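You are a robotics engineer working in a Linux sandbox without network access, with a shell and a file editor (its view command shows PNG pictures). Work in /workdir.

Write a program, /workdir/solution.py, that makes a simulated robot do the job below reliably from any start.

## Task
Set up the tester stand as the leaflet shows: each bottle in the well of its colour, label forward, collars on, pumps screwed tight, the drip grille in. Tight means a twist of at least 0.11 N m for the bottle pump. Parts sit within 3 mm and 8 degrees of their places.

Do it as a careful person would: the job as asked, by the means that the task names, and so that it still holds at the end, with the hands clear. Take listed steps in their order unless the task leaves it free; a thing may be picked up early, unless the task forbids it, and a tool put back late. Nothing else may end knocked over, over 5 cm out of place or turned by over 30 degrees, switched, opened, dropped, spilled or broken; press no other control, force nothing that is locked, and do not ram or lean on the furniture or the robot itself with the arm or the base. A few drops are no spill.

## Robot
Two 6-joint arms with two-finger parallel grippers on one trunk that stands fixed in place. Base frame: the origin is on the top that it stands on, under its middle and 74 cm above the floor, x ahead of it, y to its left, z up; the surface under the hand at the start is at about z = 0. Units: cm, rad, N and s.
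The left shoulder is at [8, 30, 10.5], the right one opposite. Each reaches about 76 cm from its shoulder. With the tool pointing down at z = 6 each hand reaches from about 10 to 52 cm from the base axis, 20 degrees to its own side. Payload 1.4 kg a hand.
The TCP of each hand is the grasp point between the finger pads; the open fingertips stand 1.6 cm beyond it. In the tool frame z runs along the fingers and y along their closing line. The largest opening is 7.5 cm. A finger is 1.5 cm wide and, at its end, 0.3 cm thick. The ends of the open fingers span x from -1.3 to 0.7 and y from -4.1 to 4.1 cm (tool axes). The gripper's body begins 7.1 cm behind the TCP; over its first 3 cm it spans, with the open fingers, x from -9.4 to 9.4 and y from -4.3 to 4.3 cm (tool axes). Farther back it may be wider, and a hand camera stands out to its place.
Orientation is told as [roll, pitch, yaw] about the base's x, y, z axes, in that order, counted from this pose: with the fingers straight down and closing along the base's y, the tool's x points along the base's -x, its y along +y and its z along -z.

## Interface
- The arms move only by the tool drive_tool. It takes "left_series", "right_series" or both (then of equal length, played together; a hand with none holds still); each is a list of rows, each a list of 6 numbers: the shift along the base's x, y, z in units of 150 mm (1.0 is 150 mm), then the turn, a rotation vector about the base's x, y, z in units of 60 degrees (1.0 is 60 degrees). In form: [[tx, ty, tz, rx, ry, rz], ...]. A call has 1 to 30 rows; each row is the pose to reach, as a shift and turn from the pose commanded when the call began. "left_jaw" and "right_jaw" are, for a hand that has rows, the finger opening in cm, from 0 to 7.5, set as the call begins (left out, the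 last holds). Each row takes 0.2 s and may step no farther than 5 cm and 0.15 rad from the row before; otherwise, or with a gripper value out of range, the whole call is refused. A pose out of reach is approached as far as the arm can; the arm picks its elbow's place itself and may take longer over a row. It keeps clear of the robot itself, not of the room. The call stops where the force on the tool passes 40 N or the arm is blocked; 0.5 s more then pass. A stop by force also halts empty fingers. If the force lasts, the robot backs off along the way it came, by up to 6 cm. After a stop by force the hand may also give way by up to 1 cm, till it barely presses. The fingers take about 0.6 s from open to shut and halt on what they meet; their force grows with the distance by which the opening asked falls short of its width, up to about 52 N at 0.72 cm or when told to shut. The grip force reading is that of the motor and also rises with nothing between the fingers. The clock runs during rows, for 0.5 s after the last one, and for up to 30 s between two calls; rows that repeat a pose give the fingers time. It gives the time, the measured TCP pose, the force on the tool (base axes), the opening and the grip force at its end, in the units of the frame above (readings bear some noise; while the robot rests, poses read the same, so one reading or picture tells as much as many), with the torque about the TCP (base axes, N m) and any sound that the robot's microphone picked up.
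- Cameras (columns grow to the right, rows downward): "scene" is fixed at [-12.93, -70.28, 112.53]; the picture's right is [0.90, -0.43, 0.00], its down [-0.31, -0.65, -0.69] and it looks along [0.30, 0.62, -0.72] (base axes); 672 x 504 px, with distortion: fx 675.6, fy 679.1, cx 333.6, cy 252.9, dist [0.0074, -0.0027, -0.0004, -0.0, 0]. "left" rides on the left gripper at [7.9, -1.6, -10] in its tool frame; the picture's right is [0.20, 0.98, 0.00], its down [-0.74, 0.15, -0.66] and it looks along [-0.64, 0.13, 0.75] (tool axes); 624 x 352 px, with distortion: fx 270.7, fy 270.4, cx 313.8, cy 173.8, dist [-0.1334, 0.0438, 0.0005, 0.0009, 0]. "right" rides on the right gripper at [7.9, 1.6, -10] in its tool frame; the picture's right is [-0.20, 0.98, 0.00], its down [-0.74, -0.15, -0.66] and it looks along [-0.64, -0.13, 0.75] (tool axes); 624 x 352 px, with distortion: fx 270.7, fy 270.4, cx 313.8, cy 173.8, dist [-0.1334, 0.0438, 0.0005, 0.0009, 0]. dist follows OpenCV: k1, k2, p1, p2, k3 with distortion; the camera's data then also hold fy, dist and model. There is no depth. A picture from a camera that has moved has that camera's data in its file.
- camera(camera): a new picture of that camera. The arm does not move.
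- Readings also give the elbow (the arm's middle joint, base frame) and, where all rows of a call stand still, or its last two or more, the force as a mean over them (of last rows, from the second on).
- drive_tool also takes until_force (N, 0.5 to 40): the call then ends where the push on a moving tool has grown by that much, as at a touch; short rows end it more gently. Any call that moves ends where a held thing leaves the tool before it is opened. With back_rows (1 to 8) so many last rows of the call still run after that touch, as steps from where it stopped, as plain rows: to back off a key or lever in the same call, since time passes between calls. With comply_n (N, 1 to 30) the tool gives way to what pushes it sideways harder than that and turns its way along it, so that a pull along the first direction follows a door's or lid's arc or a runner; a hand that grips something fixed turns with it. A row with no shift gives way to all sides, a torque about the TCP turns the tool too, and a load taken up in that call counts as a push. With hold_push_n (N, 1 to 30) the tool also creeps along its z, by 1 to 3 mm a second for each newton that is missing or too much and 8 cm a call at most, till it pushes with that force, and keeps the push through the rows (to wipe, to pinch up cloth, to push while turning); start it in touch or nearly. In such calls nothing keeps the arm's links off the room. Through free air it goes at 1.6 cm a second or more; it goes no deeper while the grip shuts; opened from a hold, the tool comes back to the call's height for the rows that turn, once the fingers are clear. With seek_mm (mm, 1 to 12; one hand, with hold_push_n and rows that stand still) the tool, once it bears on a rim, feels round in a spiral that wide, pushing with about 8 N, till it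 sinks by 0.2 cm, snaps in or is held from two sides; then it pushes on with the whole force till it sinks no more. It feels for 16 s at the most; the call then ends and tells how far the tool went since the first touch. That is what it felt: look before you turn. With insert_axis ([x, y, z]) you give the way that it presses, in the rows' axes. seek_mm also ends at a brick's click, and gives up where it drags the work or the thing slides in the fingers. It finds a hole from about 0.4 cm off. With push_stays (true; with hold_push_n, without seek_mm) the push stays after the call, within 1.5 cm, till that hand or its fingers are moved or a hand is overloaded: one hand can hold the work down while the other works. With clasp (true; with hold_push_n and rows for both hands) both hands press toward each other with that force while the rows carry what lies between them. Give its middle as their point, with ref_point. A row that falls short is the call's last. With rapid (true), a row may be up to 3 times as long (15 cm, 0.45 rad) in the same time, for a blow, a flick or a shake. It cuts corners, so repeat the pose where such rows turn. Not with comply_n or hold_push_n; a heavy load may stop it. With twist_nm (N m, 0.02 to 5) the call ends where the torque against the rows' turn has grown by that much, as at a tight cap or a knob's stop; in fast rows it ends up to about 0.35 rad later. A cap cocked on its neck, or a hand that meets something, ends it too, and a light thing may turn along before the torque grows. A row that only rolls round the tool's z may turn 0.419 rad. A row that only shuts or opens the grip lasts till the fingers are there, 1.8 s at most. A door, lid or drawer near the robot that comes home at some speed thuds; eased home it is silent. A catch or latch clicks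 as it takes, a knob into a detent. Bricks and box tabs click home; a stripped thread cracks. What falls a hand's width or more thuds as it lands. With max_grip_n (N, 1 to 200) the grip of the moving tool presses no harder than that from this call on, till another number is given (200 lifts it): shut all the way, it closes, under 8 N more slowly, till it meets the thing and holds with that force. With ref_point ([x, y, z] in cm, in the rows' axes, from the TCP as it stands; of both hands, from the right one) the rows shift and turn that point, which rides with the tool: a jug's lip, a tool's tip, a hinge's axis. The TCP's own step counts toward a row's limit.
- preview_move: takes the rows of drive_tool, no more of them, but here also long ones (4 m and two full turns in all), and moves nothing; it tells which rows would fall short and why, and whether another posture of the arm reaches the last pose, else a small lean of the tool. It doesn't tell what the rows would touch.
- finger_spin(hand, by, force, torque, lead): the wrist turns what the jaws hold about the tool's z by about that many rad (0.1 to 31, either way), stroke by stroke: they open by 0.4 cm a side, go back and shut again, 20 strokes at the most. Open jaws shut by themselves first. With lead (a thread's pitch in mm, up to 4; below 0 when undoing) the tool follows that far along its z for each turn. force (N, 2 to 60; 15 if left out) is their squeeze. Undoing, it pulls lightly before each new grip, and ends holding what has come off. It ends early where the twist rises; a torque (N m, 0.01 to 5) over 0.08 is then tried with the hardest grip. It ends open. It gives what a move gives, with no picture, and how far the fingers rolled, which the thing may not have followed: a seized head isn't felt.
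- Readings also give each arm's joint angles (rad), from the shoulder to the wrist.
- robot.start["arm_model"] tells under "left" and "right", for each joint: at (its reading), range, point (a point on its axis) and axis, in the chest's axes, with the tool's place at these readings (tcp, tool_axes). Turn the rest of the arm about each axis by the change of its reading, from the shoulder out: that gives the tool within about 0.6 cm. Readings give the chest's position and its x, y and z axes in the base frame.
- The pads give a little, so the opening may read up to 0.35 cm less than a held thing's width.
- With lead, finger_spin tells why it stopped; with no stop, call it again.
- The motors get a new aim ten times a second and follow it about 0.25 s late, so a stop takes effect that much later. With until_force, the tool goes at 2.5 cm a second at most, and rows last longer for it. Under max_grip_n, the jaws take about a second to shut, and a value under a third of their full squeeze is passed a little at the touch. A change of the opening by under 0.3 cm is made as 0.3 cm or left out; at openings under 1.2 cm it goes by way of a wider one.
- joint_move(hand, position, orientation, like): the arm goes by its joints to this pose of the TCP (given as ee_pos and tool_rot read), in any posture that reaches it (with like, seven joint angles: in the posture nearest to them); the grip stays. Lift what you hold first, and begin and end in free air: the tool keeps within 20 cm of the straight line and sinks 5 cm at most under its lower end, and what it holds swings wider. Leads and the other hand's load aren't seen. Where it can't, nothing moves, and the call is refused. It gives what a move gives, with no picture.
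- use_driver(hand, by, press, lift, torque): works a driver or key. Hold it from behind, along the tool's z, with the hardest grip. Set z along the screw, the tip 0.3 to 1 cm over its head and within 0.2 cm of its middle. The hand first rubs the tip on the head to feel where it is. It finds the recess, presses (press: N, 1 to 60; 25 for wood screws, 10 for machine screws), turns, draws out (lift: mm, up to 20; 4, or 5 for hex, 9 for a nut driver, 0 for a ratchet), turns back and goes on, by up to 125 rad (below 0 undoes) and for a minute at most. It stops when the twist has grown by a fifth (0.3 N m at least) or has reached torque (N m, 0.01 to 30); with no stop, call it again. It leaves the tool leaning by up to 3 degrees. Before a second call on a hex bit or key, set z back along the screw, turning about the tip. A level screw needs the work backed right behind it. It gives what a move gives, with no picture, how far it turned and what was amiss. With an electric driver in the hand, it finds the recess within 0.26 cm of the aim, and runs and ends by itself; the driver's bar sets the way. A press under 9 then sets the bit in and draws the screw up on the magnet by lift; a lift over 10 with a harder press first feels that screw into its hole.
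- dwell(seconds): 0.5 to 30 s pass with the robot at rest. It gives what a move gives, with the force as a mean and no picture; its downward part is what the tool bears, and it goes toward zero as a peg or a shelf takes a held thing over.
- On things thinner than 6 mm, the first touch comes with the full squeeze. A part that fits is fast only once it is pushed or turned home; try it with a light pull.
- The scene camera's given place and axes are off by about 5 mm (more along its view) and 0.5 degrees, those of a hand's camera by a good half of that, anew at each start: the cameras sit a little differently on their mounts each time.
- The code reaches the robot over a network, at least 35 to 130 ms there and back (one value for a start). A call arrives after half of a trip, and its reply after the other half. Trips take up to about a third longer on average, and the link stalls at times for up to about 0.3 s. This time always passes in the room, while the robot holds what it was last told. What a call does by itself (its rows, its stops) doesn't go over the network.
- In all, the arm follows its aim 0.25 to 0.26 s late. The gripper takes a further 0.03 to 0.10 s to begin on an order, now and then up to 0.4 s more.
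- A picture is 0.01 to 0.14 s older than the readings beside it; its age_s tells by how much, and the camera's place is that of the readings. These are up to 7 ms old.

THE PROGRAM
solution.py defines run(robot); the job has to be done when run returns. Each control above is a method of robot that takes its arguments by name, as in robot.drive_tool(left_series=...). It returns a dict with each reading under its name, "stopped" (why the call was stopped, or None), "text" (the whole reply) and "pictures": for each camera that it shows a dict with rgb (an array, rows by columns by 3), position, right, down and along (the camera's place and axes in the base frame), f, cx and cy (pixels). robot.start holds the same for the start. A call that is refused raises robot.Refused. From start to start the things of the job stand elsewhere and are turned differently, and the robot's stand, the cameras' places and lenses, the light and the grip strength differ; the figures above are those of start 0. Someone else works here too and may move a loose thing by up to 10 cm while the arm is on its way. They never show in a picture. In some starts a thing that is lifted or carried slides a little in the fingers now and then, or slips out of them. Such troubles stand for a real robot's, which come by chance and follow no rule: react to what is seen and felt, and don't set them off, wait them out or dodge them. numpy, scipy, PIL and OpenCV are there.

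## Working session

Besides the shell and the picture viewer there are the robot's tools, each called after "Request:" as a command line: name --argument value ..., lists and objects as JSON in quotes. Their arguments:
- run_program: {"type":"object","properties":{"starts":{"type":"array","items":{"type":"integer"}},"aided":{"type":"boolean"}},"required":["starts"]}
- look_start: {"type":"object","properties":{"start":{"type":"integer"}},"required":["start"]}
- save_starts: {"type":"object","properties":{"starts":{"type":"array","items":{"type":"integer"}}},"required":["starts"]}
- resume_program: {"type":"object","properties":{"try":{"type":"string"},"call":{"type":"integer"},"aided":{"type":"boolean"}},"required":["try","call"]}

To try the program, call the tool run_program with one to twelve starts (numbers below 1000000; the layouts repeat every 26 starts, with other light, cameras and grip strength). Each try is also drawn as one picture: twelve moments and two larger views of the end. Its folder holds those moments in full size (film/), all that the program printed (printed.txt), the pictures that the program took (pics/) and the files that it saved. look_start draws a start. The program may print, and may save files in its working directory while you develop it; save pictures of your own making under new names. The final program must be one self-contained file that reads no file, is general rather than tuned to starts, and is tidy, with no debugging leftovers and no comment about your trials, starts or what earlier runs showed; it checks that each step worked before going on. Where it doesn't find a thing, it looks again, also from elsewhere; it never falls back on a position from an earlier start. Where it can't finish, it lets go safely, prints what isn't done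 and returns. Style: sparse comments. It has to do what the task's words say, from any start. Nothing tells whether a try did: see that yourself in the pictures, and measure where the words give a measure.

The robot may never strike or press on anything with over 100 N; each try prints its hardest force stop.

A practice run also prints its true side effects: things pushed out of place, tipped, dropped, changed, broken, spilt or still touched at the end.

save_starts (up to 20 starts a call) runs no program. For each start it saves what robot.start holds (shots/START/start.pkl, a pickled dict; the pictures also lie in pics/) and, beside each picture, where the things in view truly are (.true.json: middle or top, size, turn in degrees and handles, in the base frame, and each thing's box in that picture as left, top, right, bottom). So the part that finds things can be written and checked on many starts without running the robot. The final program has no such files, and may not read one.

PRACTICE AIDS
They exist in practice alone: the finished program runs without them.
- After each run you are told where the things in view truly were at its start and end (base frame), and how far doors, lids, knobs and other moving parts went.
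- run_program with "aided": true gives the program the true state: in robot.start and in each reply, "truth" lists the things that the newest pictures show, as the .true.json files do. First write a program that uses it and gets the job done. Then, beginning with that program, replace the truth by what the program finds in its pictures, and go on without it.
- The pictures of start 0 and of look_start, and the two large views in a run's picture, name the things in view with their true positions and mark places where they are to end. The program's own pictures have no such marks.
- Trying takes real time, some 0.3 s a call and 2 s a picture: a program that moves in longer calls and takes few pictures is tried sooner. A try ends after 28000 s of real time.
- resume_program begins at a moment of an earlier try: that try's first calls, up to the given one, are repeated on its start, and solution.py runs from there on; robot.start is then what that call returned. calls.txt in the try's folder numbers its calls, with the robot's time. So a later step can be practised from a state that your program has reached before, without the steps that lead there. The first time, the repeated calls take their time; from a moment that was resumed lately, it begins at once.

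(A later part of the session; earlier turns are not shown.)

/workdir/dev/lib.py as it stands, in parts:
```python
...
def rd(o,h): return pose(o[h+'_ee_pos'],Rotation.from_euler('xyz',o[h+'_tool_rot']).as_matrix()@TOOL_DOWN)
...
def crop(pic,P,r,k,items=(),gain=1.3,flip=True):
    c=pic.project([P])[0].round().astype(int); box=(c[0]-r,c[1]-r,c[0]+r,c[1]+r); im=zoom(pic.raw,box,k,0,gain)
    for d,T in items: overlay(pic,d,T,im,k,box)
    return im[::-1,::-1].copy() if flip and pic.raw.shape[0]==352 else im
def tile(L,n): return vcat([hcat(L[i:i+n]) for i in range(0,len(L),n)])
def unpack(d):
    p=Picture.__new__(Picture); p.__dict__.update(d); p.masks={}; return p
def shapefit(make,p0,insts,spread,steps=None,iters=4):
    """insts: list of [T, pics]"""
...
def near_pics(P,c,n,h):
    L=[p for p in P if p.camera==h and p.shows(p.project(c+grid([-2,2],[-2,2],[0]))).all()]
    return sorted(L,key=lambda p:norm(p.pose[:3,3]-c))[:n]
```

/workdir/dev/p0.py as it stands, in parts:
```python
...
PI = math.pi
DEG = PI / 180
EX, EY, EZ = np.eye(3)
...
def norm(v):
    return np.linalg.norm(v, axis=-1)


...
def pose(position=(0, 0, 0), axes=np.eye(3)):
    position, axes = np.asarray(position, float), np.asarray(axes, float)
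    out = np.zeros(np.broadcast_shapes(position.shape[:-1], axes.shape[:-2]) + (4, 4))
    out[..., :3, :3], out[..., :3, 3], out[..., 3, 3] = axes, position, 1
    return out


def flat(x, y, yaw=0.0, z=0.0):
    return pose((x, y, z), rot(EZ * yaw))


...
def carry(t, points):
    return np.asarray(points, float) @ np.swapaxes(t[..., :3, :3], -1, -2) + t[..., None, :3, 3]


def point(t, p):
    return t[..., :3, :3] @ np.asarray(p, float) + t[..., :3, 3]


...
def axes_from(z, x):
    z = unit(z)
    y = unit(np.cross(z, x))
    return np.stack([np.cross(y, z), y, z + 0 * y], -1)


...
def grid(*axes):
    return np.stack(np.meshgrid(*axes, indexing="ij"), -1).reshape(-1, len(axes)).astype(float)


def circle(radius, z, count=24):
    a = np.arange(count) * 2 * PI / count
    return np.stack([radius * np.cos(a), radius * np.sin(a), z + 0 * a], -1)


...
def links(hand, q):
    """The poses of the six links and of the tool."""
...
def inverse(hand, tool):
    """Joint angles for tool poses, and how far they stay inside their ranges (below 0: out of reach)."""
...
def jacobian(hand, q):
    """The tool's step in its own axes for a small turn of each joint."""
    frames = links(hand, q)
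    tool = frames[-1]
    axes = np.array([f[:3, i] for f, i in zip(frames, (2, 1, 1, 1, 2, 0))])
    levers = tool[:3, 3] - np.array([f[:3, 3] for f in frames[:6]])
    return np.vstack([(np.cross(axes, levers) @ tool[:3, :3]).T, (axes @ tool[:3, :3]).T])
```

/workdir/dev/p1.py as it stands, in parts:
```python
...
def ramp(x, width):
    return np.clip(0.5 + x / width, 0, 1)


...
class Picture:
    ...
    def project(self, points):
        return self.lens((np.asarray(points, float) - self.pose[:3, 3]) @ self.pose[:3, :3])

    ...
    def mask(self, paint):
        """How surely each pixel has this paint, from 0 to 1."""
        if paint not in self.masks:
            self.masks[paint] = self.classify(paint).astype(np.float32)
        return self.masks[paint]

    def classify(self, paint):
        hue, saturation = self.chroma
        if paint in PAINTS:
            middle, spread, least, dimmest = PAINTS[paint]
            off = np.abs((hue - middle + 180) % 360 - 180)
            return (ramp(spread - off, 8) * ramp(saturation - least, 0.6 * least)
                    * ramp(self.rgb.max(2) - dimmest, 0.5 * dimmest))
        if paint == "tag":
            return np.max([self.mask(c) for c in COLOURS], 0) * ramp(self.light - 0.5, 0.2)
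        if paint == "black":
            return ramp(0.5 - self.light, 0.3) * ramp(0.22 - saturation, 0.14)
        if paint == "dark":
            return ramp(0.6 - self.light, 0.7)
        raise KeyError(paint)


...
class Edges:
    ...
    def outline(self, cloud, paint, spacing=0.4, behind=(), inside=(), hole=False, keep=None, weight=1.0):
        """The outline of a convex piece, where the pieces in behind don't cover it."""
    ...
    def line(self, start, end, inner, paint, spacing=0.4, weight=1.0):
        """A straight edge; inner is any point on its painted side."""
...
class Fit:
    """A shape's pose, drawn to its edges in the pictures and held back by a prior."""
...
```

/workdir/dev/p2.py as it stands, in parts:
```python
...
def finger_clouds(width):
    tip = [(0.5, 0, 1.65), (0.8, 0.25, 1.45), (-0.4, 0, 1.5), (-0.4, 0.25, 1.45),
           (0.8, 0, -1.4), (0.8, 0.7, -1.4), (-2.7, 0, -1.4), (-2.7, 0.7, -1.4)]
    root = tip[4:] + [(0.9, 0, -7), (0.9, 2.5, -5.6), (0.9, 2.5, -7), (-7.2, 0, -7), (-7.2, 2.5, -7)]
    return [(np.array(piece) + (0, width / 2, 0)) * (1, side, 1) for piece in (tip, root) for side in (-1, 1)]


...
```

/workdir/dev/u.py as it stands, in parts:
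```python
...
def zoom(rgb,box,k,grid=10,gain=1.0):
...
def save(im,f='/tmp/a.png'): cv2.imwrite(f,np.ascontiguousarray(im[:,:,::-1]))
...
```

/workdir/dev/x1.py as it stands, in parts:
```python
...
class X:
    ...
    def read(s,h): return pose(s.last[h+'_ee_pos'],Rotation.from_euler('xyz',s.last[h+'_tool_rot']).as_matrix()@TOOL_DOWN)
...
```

View /tmp/a.png

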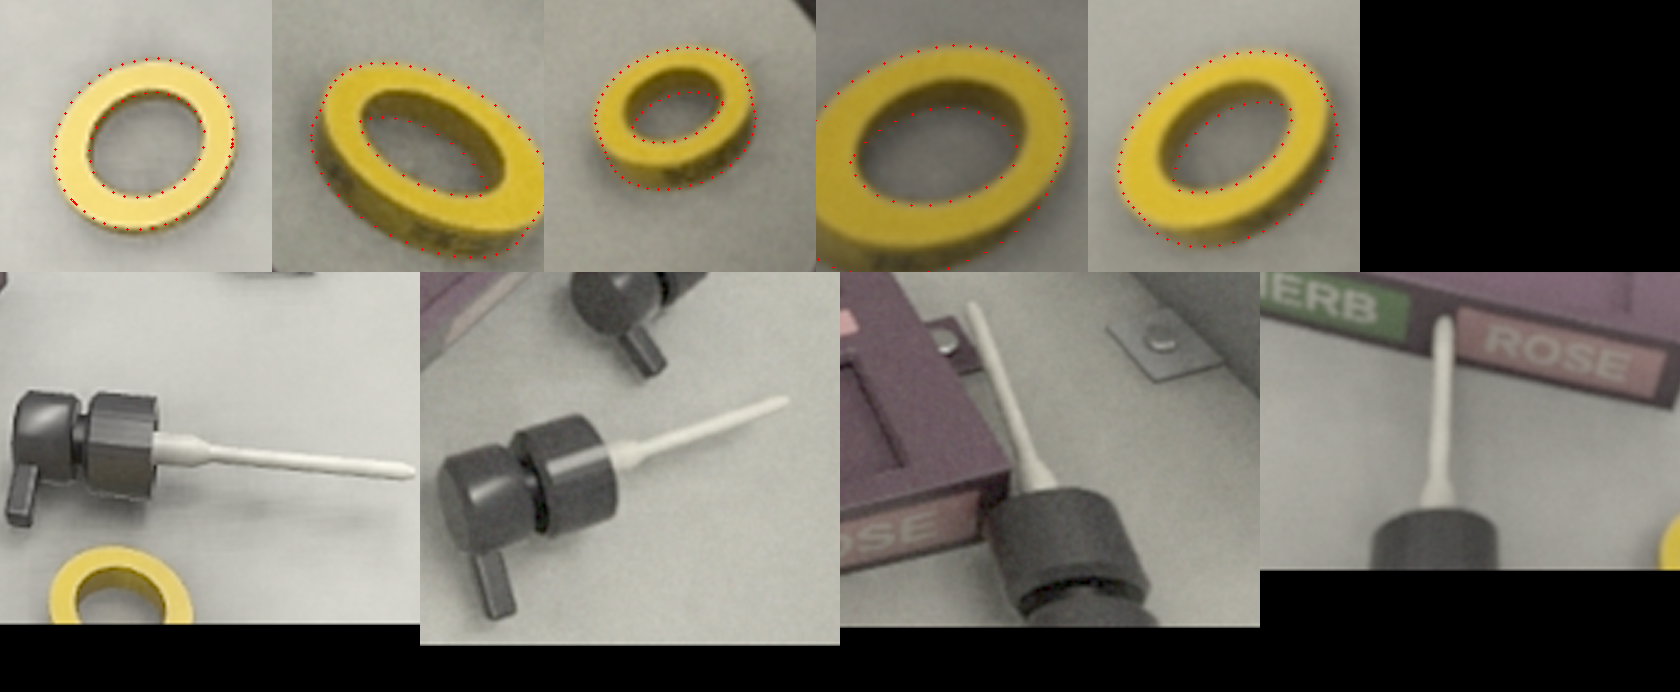

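```bash
cd /workdir/dev; python3 - <<'E'
s=open('p1.py').read()
s=s.replace('''        raise KeyError(paint)''','''        if paint == "white":
            size = 9 if self.camera == "scene" else 21
            floor = cv2.morphologyEx(self.light, cv2.MORPH_OPEN, np.ones((size, size)))
            return ramp(self.light - floor - 0.13, 0.2) * ramp(self.light - 0.9, 0.3) * ramp(0.16 - saturation, 0.1)
        raise KeyError(paint)''')
open('p1.py','w').write(s)
E
cat > s2.py <<'E'
from lib import *
O=pickle.load(open('cal2.pkl','rb')); PU=[];B=[]
def mkp(p):
    cap=np.r_[circle(p['rc'],0),circle(p['rc'],p['hc'])]
    head=np.r_[circle(p['rh'],p['h0']),circle(p['rh'],p['h1']),circle(p['rt'],p['h2'])]
    spout=grid([1.2,p['sl']],[-p['sw'],p['sw']],[p['s0'],p['s1']])
    tube=np.r_[circle(p['tr'],-2,12),circle(p['tr'],p['tl']+.4,12),circle(.15,p['tl'],12)]
    hous=np.r_[circle(p['br'],0,12),circle(p['br'],p['bl'],12),circle(p['tr'],p['bl']-.6,12)]
    def draw(e):
        e.outline(cap,'black',.25,behind=[head,hous,spout]); e.outline(head,'black',.25,behind=[cap,spout]); e.outline(spout,'black',.2,behind=[head,cap])
        e.outline(tube,'white',.3,behind=[cap,head,hous]); e.outline(hous,'white',.2,behind=[cap,head,tube])
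    return draw
def rbox(a,b,r,z):
    t=np.linspace(0,PI/2,5); return np.concatenate([np.c_[sx*(a-r+r*np.cos(t)),sy*(b-r+r*np.sin(t)),z+0*t] for sx in(-1,1) for sy in(-1,1)])
def mkb(p,col):
    body=np.r_[rbox(p['a'],p['b'],p['r'],0),rbox(p['a'],p['b'],p['r'],p['z1']),rbox(p['a']-p['c'],p['b']-p['c'],p['r'],p['z2'])]
    neck=np.r_[circle(p['rn'],p['z2']),circle(p['rn'],p['z3'])]
    thr=np.r_[circle(p['rt'],p['z3']),circle(p['rt'],p['z4']-.15),circle(p['rt']-.12,p['z4'])]
    def draw(e):
        e.outline(body,col,.4,behind=[neck,thr]); e.outline(thr,col,.2,behind=[body,neck]); e.outline(neck,col,.2,behind=[body,thr])
    return draw
pp=dict(rc=1.55,hc=1.9,rh=1.3,h0=2.3,h1=3.7,rt=1.0,h2=4.2,sl=3.05,sw=.3,s0=3.2,s1=3.8,tr=.25,tl=-7.2,br=.45,bl=-1.2)
pb=dict(a=2.3,b=1.8,r=.5,z1=8.3,c=.35,z2=8.8,rn=1.0,z3=10.1,rt=1.15,z4=11.4)
if __name__=='__main__':
  for s,(h,S,z,P) in O.items():
    P=[unpack(p) for p in P]
    for t in P[0].truth:
        c=np.array(t['centre']); L=near_pics(P,c,10,h)
        if len(L)<3 or norm(L[0].pose[:3,3]-c)>34: continue
        if 'pump' in t['name'] and t['tilt']==93:
            best=None
            for az in np.arange(0,360,15)*DEG:
                for sp in(-1,1):
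                    zz=np.array([np.cos(az),np.sin(az),-.05]); T=pose(c+1.5*zz,axes_from(zz,sp*np.cross(zz,EZ)-.3*EZ)); T[:3,3]-=.7*T[:3,0]*[1,1,0]
                    f=Fit(mkp(pp),T,L[:2],[1,1,.2,.1,.1,.3],(12,6,3))
                    if best is None or f.support>best.support: best=f
            if best.quality>.4: PU.append([best.pose,L])
        if 'tester bottle' in t['name']: B.append([flat(c[0],c[1],t['yaw']*DEG),L,t['name'].split()[0]])
  pp=shapefit(mkp,pp,PU,[1,1,.3,.3,.3,.3]); print(np.array([[I[0][2,3],I[0][2,2],I[0][2,0]] for I in PU]).T)
  ims=[crop(I[1][k],I[0][:3,3]-1.5*I[0][:3,2],64,3.5,[(mkp(pp),I[0])],1.7) for I in PU[:4] for k in(0,)]
  print([(b[2],len(b[1])) for b in B]); save(tile(ims,4))
E
python3 s2.py
```

```text
{'rc': 1.491, 'hc': 1.847, 'rh': 1.327, 'h0': 2.473, 'h1': 4.039, 'rt': 1.127, 'h2': 4.228, 'sl': 2.922, 'sw': 0.362, 's0': 3.349, 's1': 4.085, 'tr': 0.179, 'tl': -7.011, 'br': 0.376, 'bl': -1.156} sd [0.004 0.013 0.007 0.014 0.024 0.029 0.013 0.014 0.017 0.016 0.016 0.002 0.022 0.008 0.019] q [0.6  0.64 0.69 0.6  0.67 0.75 0.67 0.79]
[[ 1.683  1.686  1.722  1.678  1.669  1.844  1.691  1.644]
 [-0.057 -0.061 -0.063 -0.065 -0.067 -0.071 -0.059 -0.071]
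 [-0.27  -0.239 -0.437  0.014 -0.434 -0.246 -0.272 -0.067]]
[('blue', 10), ('orange', 10), ('pink', 5), ('orange', 10), ('green', 7)]
```

View /tmp/a.png

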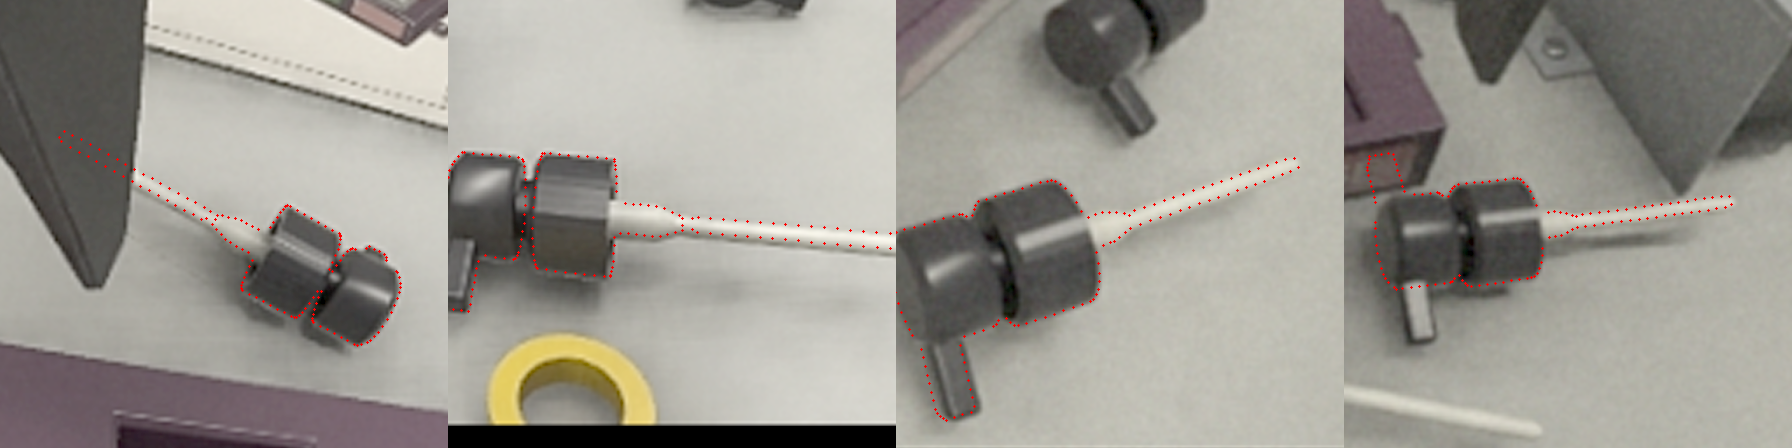

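```bash
cd /workdir/dev; cat > s3.py <<'E'
from s2 import *
B=[]
for s,(h,S,z,P) in O.items():
    P=[unpack(p) for p in P]
    for t in P[0].truth:
        c=np.array(t['centre']); L=near_pics(P,c+[0,0,3],12,h)
        if len(L)>=3 and 'tester bottle' in t['name'] and norm(L[0].pose[:3,3]-c)<34:
            col=t['name'].split()[0]
            for p in L: p.masks['own']=p.mask(col)
            B.append([flat(c[0],c[1],t['yaw']*DEG),L,col,c])
pb=shapefit(lambda p:mkb(p,'own'),pb,B,[1,1,.05,.01,.01,.05]); print([(b[0][:3,3]-b[3]).round(2) for b in B])
save(tile([crop(I[1][k],I[0][:3,3]+[0,0,7],62,3,[(mkb(pb,'own'),I[0])],1.4) for k in(0,2) for I in B[:5]],5))
E
python3 s3.py
```

```text
{'a': 2.221, 'b': 1.738, 'r': 0.589, 'z1': 8.583, 'c': 0.322, 'z2': 8.971, 'rn': 1.002, 'z3': 10.144, 'rt': 1.077, 'z4': 11.267} sd [0.007 0.009 0.028 0.021 0.031 0.028 0.019 0.068 0.004 0.016] q [0.44 0.41 0.79 0.51 0.67]
[array([-0.41, -0.24, -5.72]), array([ 0.06, -0.26, -5.74]), array([-0.12, -0.37, -5.58]), array([ 0.74, -0.08, -5.7 ]), array([-0.32,  0.18, -5.64])]
```

View /tmp/a.png

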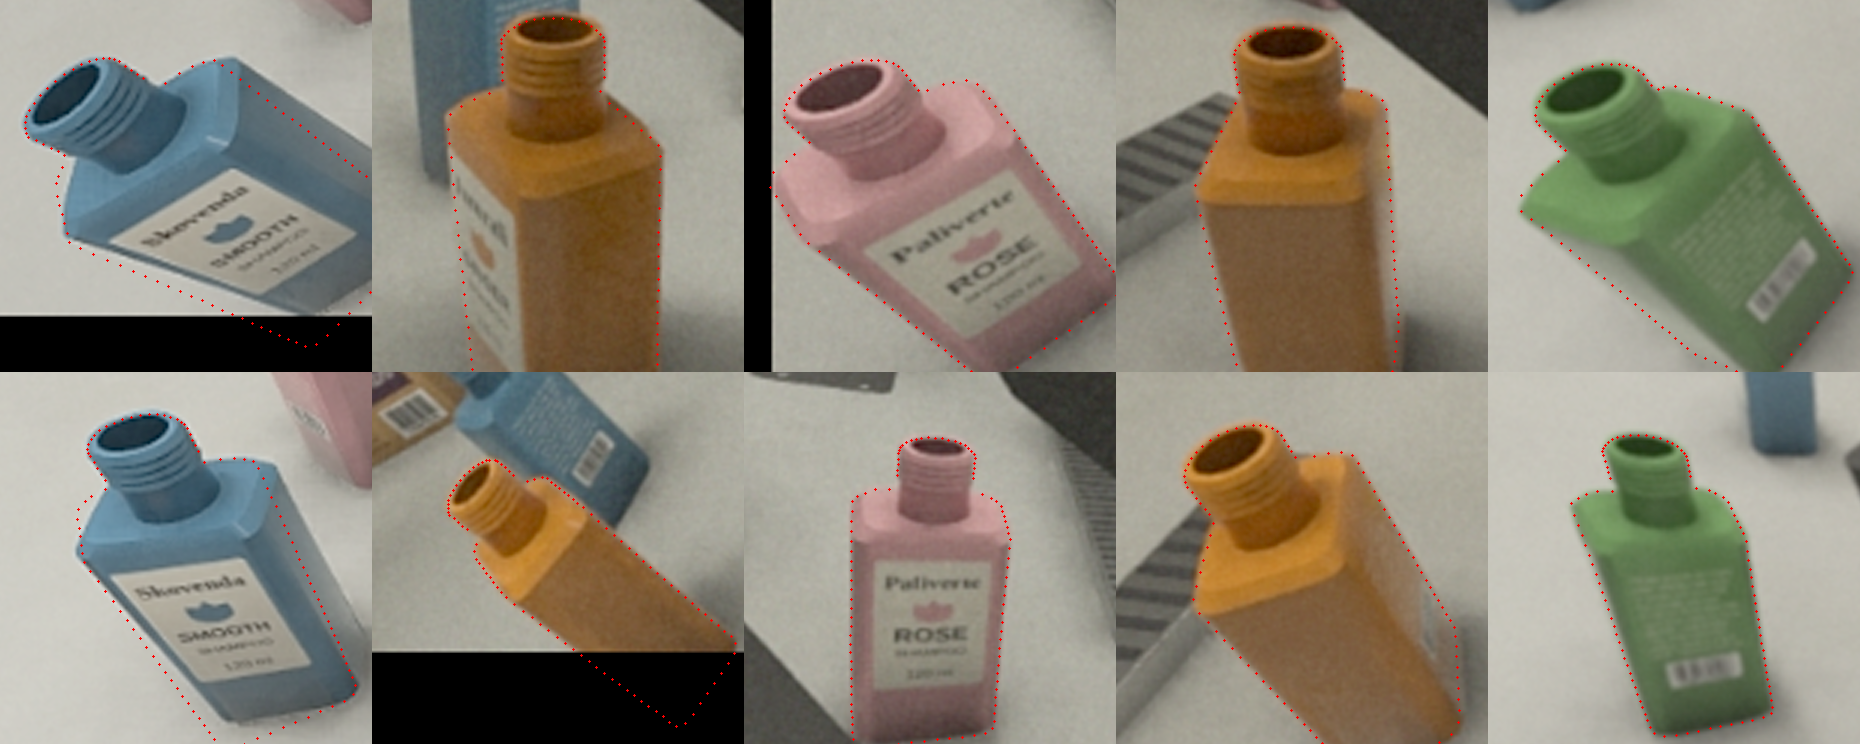

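```bash
cd /workdir/dev; cat > g1.py <<'E'
from lib import *
O=pickle.load(open('cal2.pkl','rb')); ims=[]
def boxdraw(im,pic,T,lo,hi,k,box,col):
    C=carry(T,grid(*zip(lo,hi))); uv=(pic.project(C)-box[:2])*k
    for i in range(8):
        for b in(1,2,4):
            if not i&b: cv2.line(im,tuple(uv[i].round().astype(int)),tuple(uv[i|b].round().astype(int)),col,1)
for s,idx in((24,(0,1,2,3)),(17,(1,2)),(2,(1,3))):
    h,S,z,P=O[s]; P=[unpack(p) for p in P if p['camera']=='scene']
    for i in idx:
        pic=P[i]; F=links(h,pic.q+z); c=pic.project([point(F[6],(-2,0,-13))])[0].round().astype(int); r=int(pic.focal[0]*19/norm(pic.pose[:3,3]-F[6][:3,3]+[0,0,-10])); k=230/r; box=np.r_[c-r,c+r]
        im=zoom(pic.raw,tuple(box),k,0,1.9); sy=-1 if h=='left' else 1
        boxdraw(im,pic,F[6],(-9.4,-4.3,-10.1),(1,4.3,-7.1),k,box,(255,0,0))
        boxdraw(im,pic,F[6],(6.4,sy*1.6-1.5,-12.5),(9.4,sy*1.6+1.5,-9.5),k,box,(0,255,0))
        for cl in finger_clouds(7.49):
            cv2.polylines(im,[cv2.convexHull(((pic.project(carry(F[6],cl))-box[:2])*k).round().astype(np.int32))],True,(255,255,0))
        for j,p,rad in((5,(0,0,0),3.2),(5,(4,0,0),3.2),(3,(7.4,0,6.5),3.5),(3,(0,0,0),4.5),(2,(15,0,6),3.5),(2,(3,0,3),6.5)):
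            w=point(F[j],p); uv=(pic.project([w])[0]-box[:2])*k; cv2.circle(im,tuple(uv.round().astype(int)),int(k*pic.focal[0]*rad/norm(w-pic.pose[:3,3])),(0,255,255))
        ims.append(im)
save(tile(ims,4))
E
python3 g1.py
```

```text
(no output)
```

View /tmp/a.png

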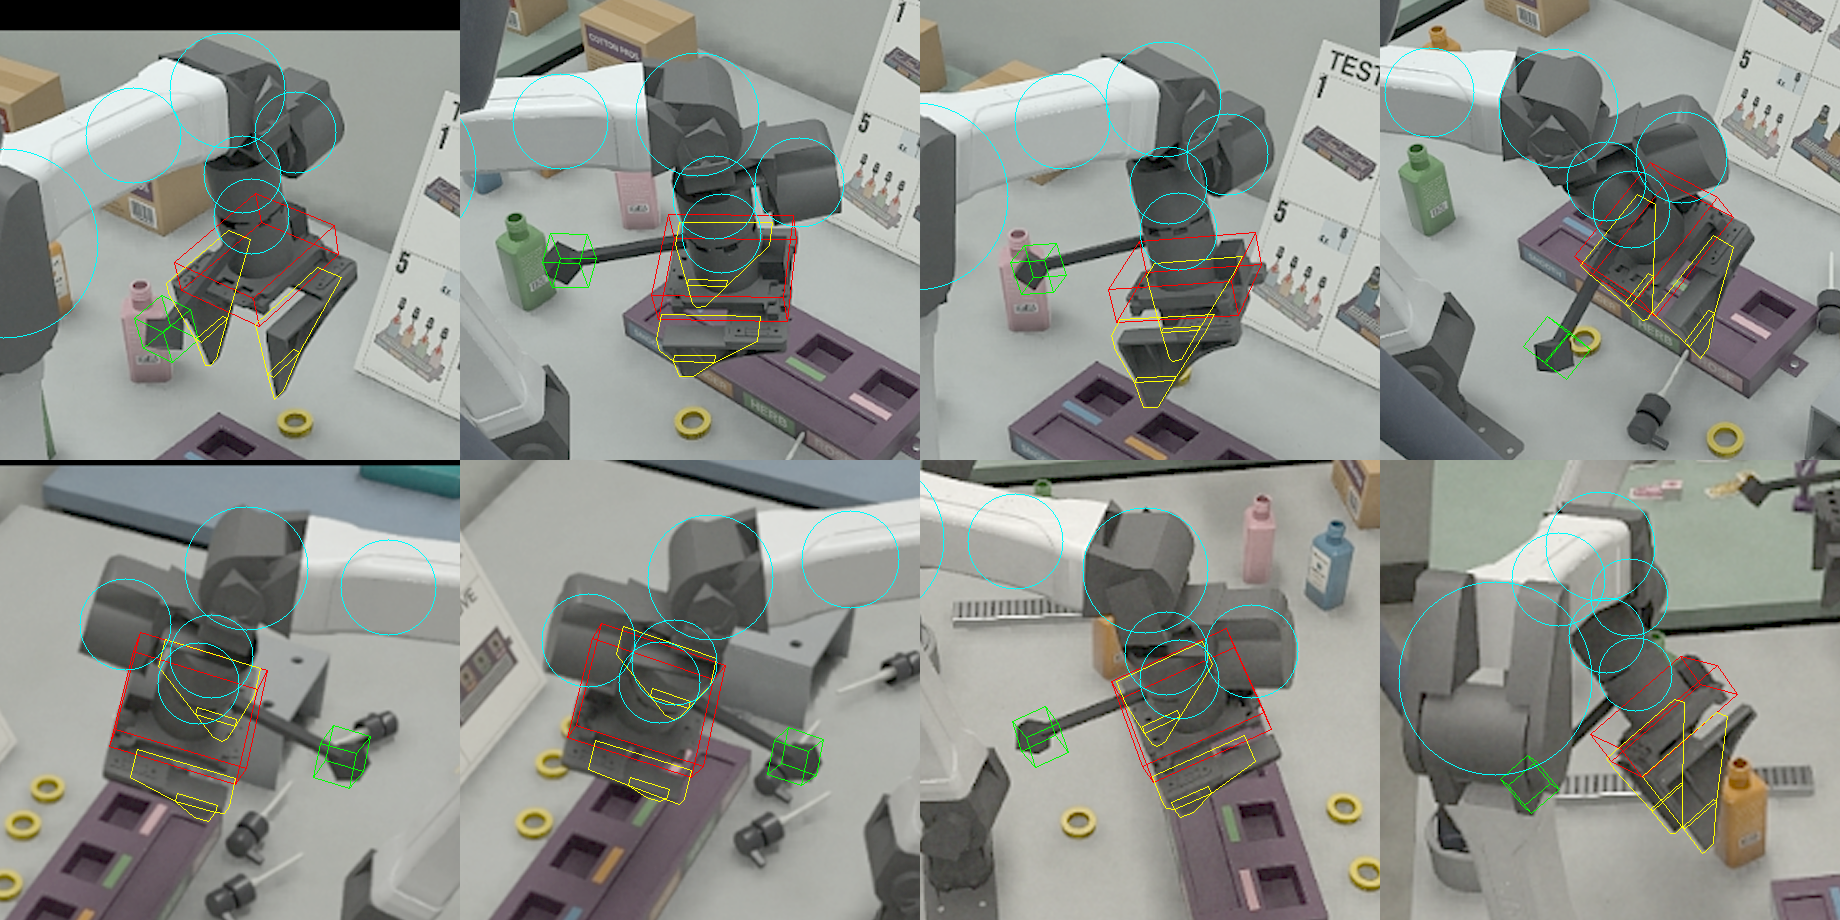

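```bash
cd /workdir/dev; cat > a6.py <<'E'
from lib import *
for f in sorted(glob.glob('../runs/005_*/log.pkl')):
    L=pickle.load(open(f,'rb')); h=L[0]['hand']; G=[l for l in L if l['kind']=='go']
    E=[];Tq=[];T2=[]
    for l in G:
        o=l['o']; T=rd(o,h); q=inverse(h,T)[0]; J=jacobian(h,q); R=T[:3,:3]
        for key,out in((h+'_contact_force',Tq),(h+'_mean force',T2)):
            out.append(J.T@np.r_[R.T@o.get(key,o[h+'_contact_force'])/100,R.T@o[h+'_ft_torque']])
        E.append(l['cmd']-q)
    E=np.array(E)
    for A in(np.array(Tq),np.array(T2)):
        c=[np.polyfit(E[:,j],A[:,j],1) for j in range(6)]
        print(f[-15:-8],'kp',np.array(c)[:,0].round(1),'b',np.array(c)[:,1].round(2),'res mrad',np.array([np.std(np.polyval(c[j],E[:,j])-A[:,j])/abs(c[j][0]) for j in range(6)]).round(4)*1000)
E
python3 a6.py
```

```text
_start1 kp [-12.9  12.  -36.8  -6.2  -2.2  -3.3] b [ 0.01  0.03  0.08  0.01 -0.01 -0.01] res mrad [10.8  8.8  5.5 52.3 46.6 14.1]
_start1 kp [-12.9  12.  -36.8  -6.2  -2.2  -3.3] b [ 0.01  0.03  0.08  0.01 -0.01 -0.01] res mrad [10.8  8.8  5.5 52.3 46.6 14.1]
start17 kp [-16.4   9.5 -32.9  -9.8  -1.5  -2.7] b [ 0.01 -0.   -0.09 -0.04 -0.01  0.  ] res mrad [10.2 14.7  6.7 29.8 82.2 18.3]
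start17 kp [-16.4   9.5 -32.9  -9.8  -1.5  -2.7] b [ 0.01 -0.   -0.09 -0.04 -0.01  0.  ] res mrad [10.2 14.7  6.7 29.8 82.2 18.3]
_start2 kp [-18.3  10.2 -37.1 -13.6  -1.7  -3.6] b [ 0.01  0.03 -0.07  0.02  0.    0.  ] res mrad [ 8.  13.1  6.6 23.6 67.4 15.3]
_start2 kp [-18.3  10.2 -37.1 -13.6  -1.7  -3.6] b [ 0.01  0.03 -0.07  0.02  0.    0.  ] res mrad [ 8.  13.1  6.6 23.6 67.4 15.3]
start24 kp [ -9.7  10.4 -37.8  -5.6  -1.6  -3.1] b [-0.01  0.02  0.03 -0.01  0.   -0.  ] res mrad [12.4 14.2  5.9 56.3 67.8 15.9]
start24 kp [ -9.7  10.4 -37.8  -5.6  -1.6  -3.1] b [-0.01  0.02  0.03 -0.01  0.   -0.  ] res mrad [12.4 14.2  5.9 56.3 67.8 15.9]
```

```bash
cd /workdir; ls; ls dev runs; wc -l dev/*.py; cat dev/p0.py
```

```text
dev
pics
runs
shots
solution.py
start0
dev:
a1.py
a2.py
a3.py
a4.py
a4b.py
a5.py
a6.py
ba0.py
c1.py
cal.pkl
cal2.pkl
col.py
f1.py
f2.py
g1.py
kin0.py
lib.py
mont.py
p0.py
p1.py
p2.py
s1.py
s2.py
s3.py
stands.pkl
t1.py
t2.py
u.py
x0.py
x1.py

runs:
003_start4
004_start4
005_start1
005_start17
005_start2
005_start24
   15 dev/a1.py
   42 dev/a2.py
   20 dev/a3.py
   32 dev/a4.py
   32 dev/a4b.py
   11 dev/a5.py
   13 dev/a6.py
   34 dev/ba0.py
   26 dev/c1.py
   23 dev/col.py
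   10 dev/f1.py
   49 dev/f2.py
   20 dev/g1.py
   19 dev/kin0.py
   42 dev/lib.py
   15 dev/mont.py
  186 dev/p0.py
  254 dev/p1.py
  155 dev/p2.py
   18 dev/s1.py
   41 dev/s2.py
   12 dev/s3.py
   17 dev/t1.py
   40 dev/t2.py
   37 dev/u.py
   22 dev/x0.py
   25 dev/x1.py
 1210 total
"""Sets up the tester stand: grille, bottles, collars and pumps, in the leaflet's order.

Lengths are in cm, angles in rad; a pose is a 4 x 4 matrix in the base frame.
"""
import math
from functools import cached_property

import cv2
import numpy as np
from scipy import ndimage
from scipy.spatial.transform import Rotation

PI = math.pi
DEG = PI / 180
EX, EY, EZ = np.eye(3)
HANDS = ("left", "right")


# ---------------------------------------------------------------- geometry

def norm(v):
    return np.linalg.norm(v, axis=-1)


def unit(v):
    v = np.asarray(v, float)
    return v / np.maximum(norm(v), 1e-9)[..., None]


def wrap(angle):
    return (angle + PI) % (2 * PI) - PI


def rot(vector):
    return Rotation.from_rotvec(vector).as_matrix()


def rotvec(matrix):
    return Rotation.from_matrix(matrix[..., :3, :3]).as_rotvec()


def pose(position=(0, 0, 0), axes=np.eye(3)):
    position, axes = np.asarray(position, float), np.asarray(axes, float)
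    out = np.zeros(np.broadcast_shapes(position.shape[:-1], axes.shape[:-2]) + (4, 4))
    out[..., :3, :3], out[..., :3, 3], out[..., 3, 3] = axes, position, 1
    return out


def flat(x, y, yaw=0.0, z=0.0):
    return pose((x, y, z), rot(EZ * yaw))


def inv(t):
    back = np.swapaxes(t[..., :3, :3], -1, -2)
    return pose(-(back @ t[..., :3, 3:])[..., 0], back)


def carry(t, points):
    return np.asarray(points, float) @ np.swapaxes(t[..., :3, :3], -1, -2) + t[..., None, :3, 3]


def point(t, p):
    return t[..., :3, :3] @ np.asarray(p, float) + t[..., :3, 3]


def yaw_of(t):
    return math.atan2(t[1, 0], t[0, 0])


def angle_between(a, b):
    return np.arccos(np.clip(np.sum(unit(a) * unit(b), -1), -1, 1))


def axes_from(z, x):
    z = unit(z)
    y = unit(np.cross(z, x))
    return np.stack([np.cross(y, z), y, z + 0 * y], -1)


def shifted(t, shift):
    return pose(t[..., :3, 3] + shift, t[..., :3, :3])


def turned(t, vector, about):
    r = rot(vector)
    return pose(about - r @ np.asarray(about, float), r) @ t


def nudged(t, step):
    """The pose moved by step: a shift and a turn in its own axes."""
    return t @ pose(step[:3], rot(step[3:]))


def step_between(a, b):
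    d = inv(a) @ b
    return np.concatenate([d[..., :3, 3], rotvec(d)], -1)


def blend(a, b, shares):
    shares = np.asarray(shares, float)[:, None]
    turn = rotvec(b[:3, :3] @ a[:3, :3].T)
    return pose(a[:3, 3] + shares * (b[:3, 3] - a[:3, 3]), rot(shares * turn) @ a[:3, :3])


def grid(*axes):
    return np.stack(np.meshgrid(*axes, indexing="ij"), -1).reshape(-1, len(axes)).astype(float)


def circle(radius, z, count=24):
    a = np.arange(count) * 2 * PI / count
    return np.stack([radius * np.cos(a), radius * np.sin(a), z + 0 * a], -1)


# ---------------------------------------------------------------- kinematics

TOOL_DOWN = np.diag([-1.0, 1.0, -1.0])
FLANGE_TO_TOOL = pose((16.63, 0, -4.4), [[0, 0, 1], [0, 1, 0], [-1, 0, 0]])
UPPER_ARM, FOREARM, WRIST = 26.4, (24.5, 6.0), 7.4
BASES = {"left": np.array([6.0, 30.0, 10.5]), "right": np.array([6.0, -30.0, 10.5])}
LOWER = np.array([-2.58, -1.536, 0.035, -1.536, -1.536, -2.059])
UPPER = np.array([2.58, 2.059, 3.054, 1.536, 1.536, 2.059])


def joints_read(hand, angles):
    """Readings as (swing, shoulder, elbow, pitch, side, roll), the same senses for both arms."""
    side = 1 if hand == "right" else -1
    a = angles
    return np.array([side * a[0], a[1], a[3], a[4], side * (PI / 2 - a[5]), side * a[6]])


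def hinge(axis, angle, position=(0, 0, 0)):
    i, j = (axis + 1) % 3, (axis + 2) % 3
    out = np.zeros(np.shape(angle) + (4, 4))
    out[..., i, i] = out[..., j, j] = np.cos(angle)
    out[..., j, i], out[..., i, j] = np.sin(angle), -np.sin(angle)
    out[..., axis, axis] = out[..., 3, 3] = 1
    out[..., :3, 3] = position
    return out


def links(hand, q):
    """The poses of the six links and of the tool."""
    q = np.moveaxis(np.asarray(q, float), -1, 0)
    out = [hinge(2, q[0], BASES[hand])]
    for step in (hinge(1, q[1], (2, 0, 0)), hinge(1, q[2] - PI / 2, (0, 0, UPPER_ARM)),
                 hinge(1, q[3], (FOREARM[0], 0, FOREARM[1])), hinge(2, q[4], (WRIST, 0, 0)),
                 hinge(0, q[5]), FLANGE_TO_TOOL):
        out.append(out[-1] @ step)
    return out


def forward(hand, q):
    return links(hand, q)[-1]


def inverse(hand, tool):
    """Joint angles for tool poses, and how far they stay inside their ranges (below 0: out of reach)."""
    flange = tool @ inv(FLANGE_TO_TOOL)
    w = flange[..., :3, 3] - BASES[hand]
    swing = np.arctan2(w[..., 1], w[..., 0])
    r = (hinge(2, -swing) @ flange)[..., :3, :3]
    side = np.arcsin(np.clip(r[..., 1, 0], -1, 1))
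    pitch = np.arctan2(-r[..., 2, 0], r[..., 0, 0])
    roll = np.arctan2(-r[..., 1, 2], r[..., 1, 1])
    out = np.hypot(w[..., 0], w[..., 1]) - 2 - WRIST * np.cos(pitch)
    up = w[..., 2] + WRIST * np.sin(pitch)
    fore, crook = math.hypot(*FOREARM), math.atan2(FOREARM[1], FOREARM[0])
    cosine = (out ** 2 + up ** 2 - UPPER_ARM ** 2 - fore ** 2) / (2 * UPPER_ARM * fore)
    bend = np.arccos(np.clip(cosine, -1, 1))
    shoulder = np.arctan2(out, up) - np.arctan2(fore * np.sin(bend), UPPER_ARM + fore * np.cos(bend))
    elbow = bend + crook
    q = np.stack([swing, shoulder, elbow, pitch - shoulder - elbow + PI / 2, side, roll], -1)
    return q, np.minimum(slack(q), 0.5 * (bend - 0.35))


def slack(q):
    return np.minimum(q - LOWER, UPPER - q).min(-1)


def jacobian(hand, q):
    """The tool's step in its own axes for a small turn of each joint."""
    frames = links(hand, q)
    tool = frames[-1]
    axes = np.array([f[:3, i] for f, i in zip(frames, (2, 1, 1, 1, 2, 0))])
    levers = tool[:3, 3] - np.array([f[:3, 3] for f in frames[:6]])
    return np.vstack([(np.cross(axes, levers) @ tool[:3, :3]).T, (axes @ tool[:3, :3]).T])
```

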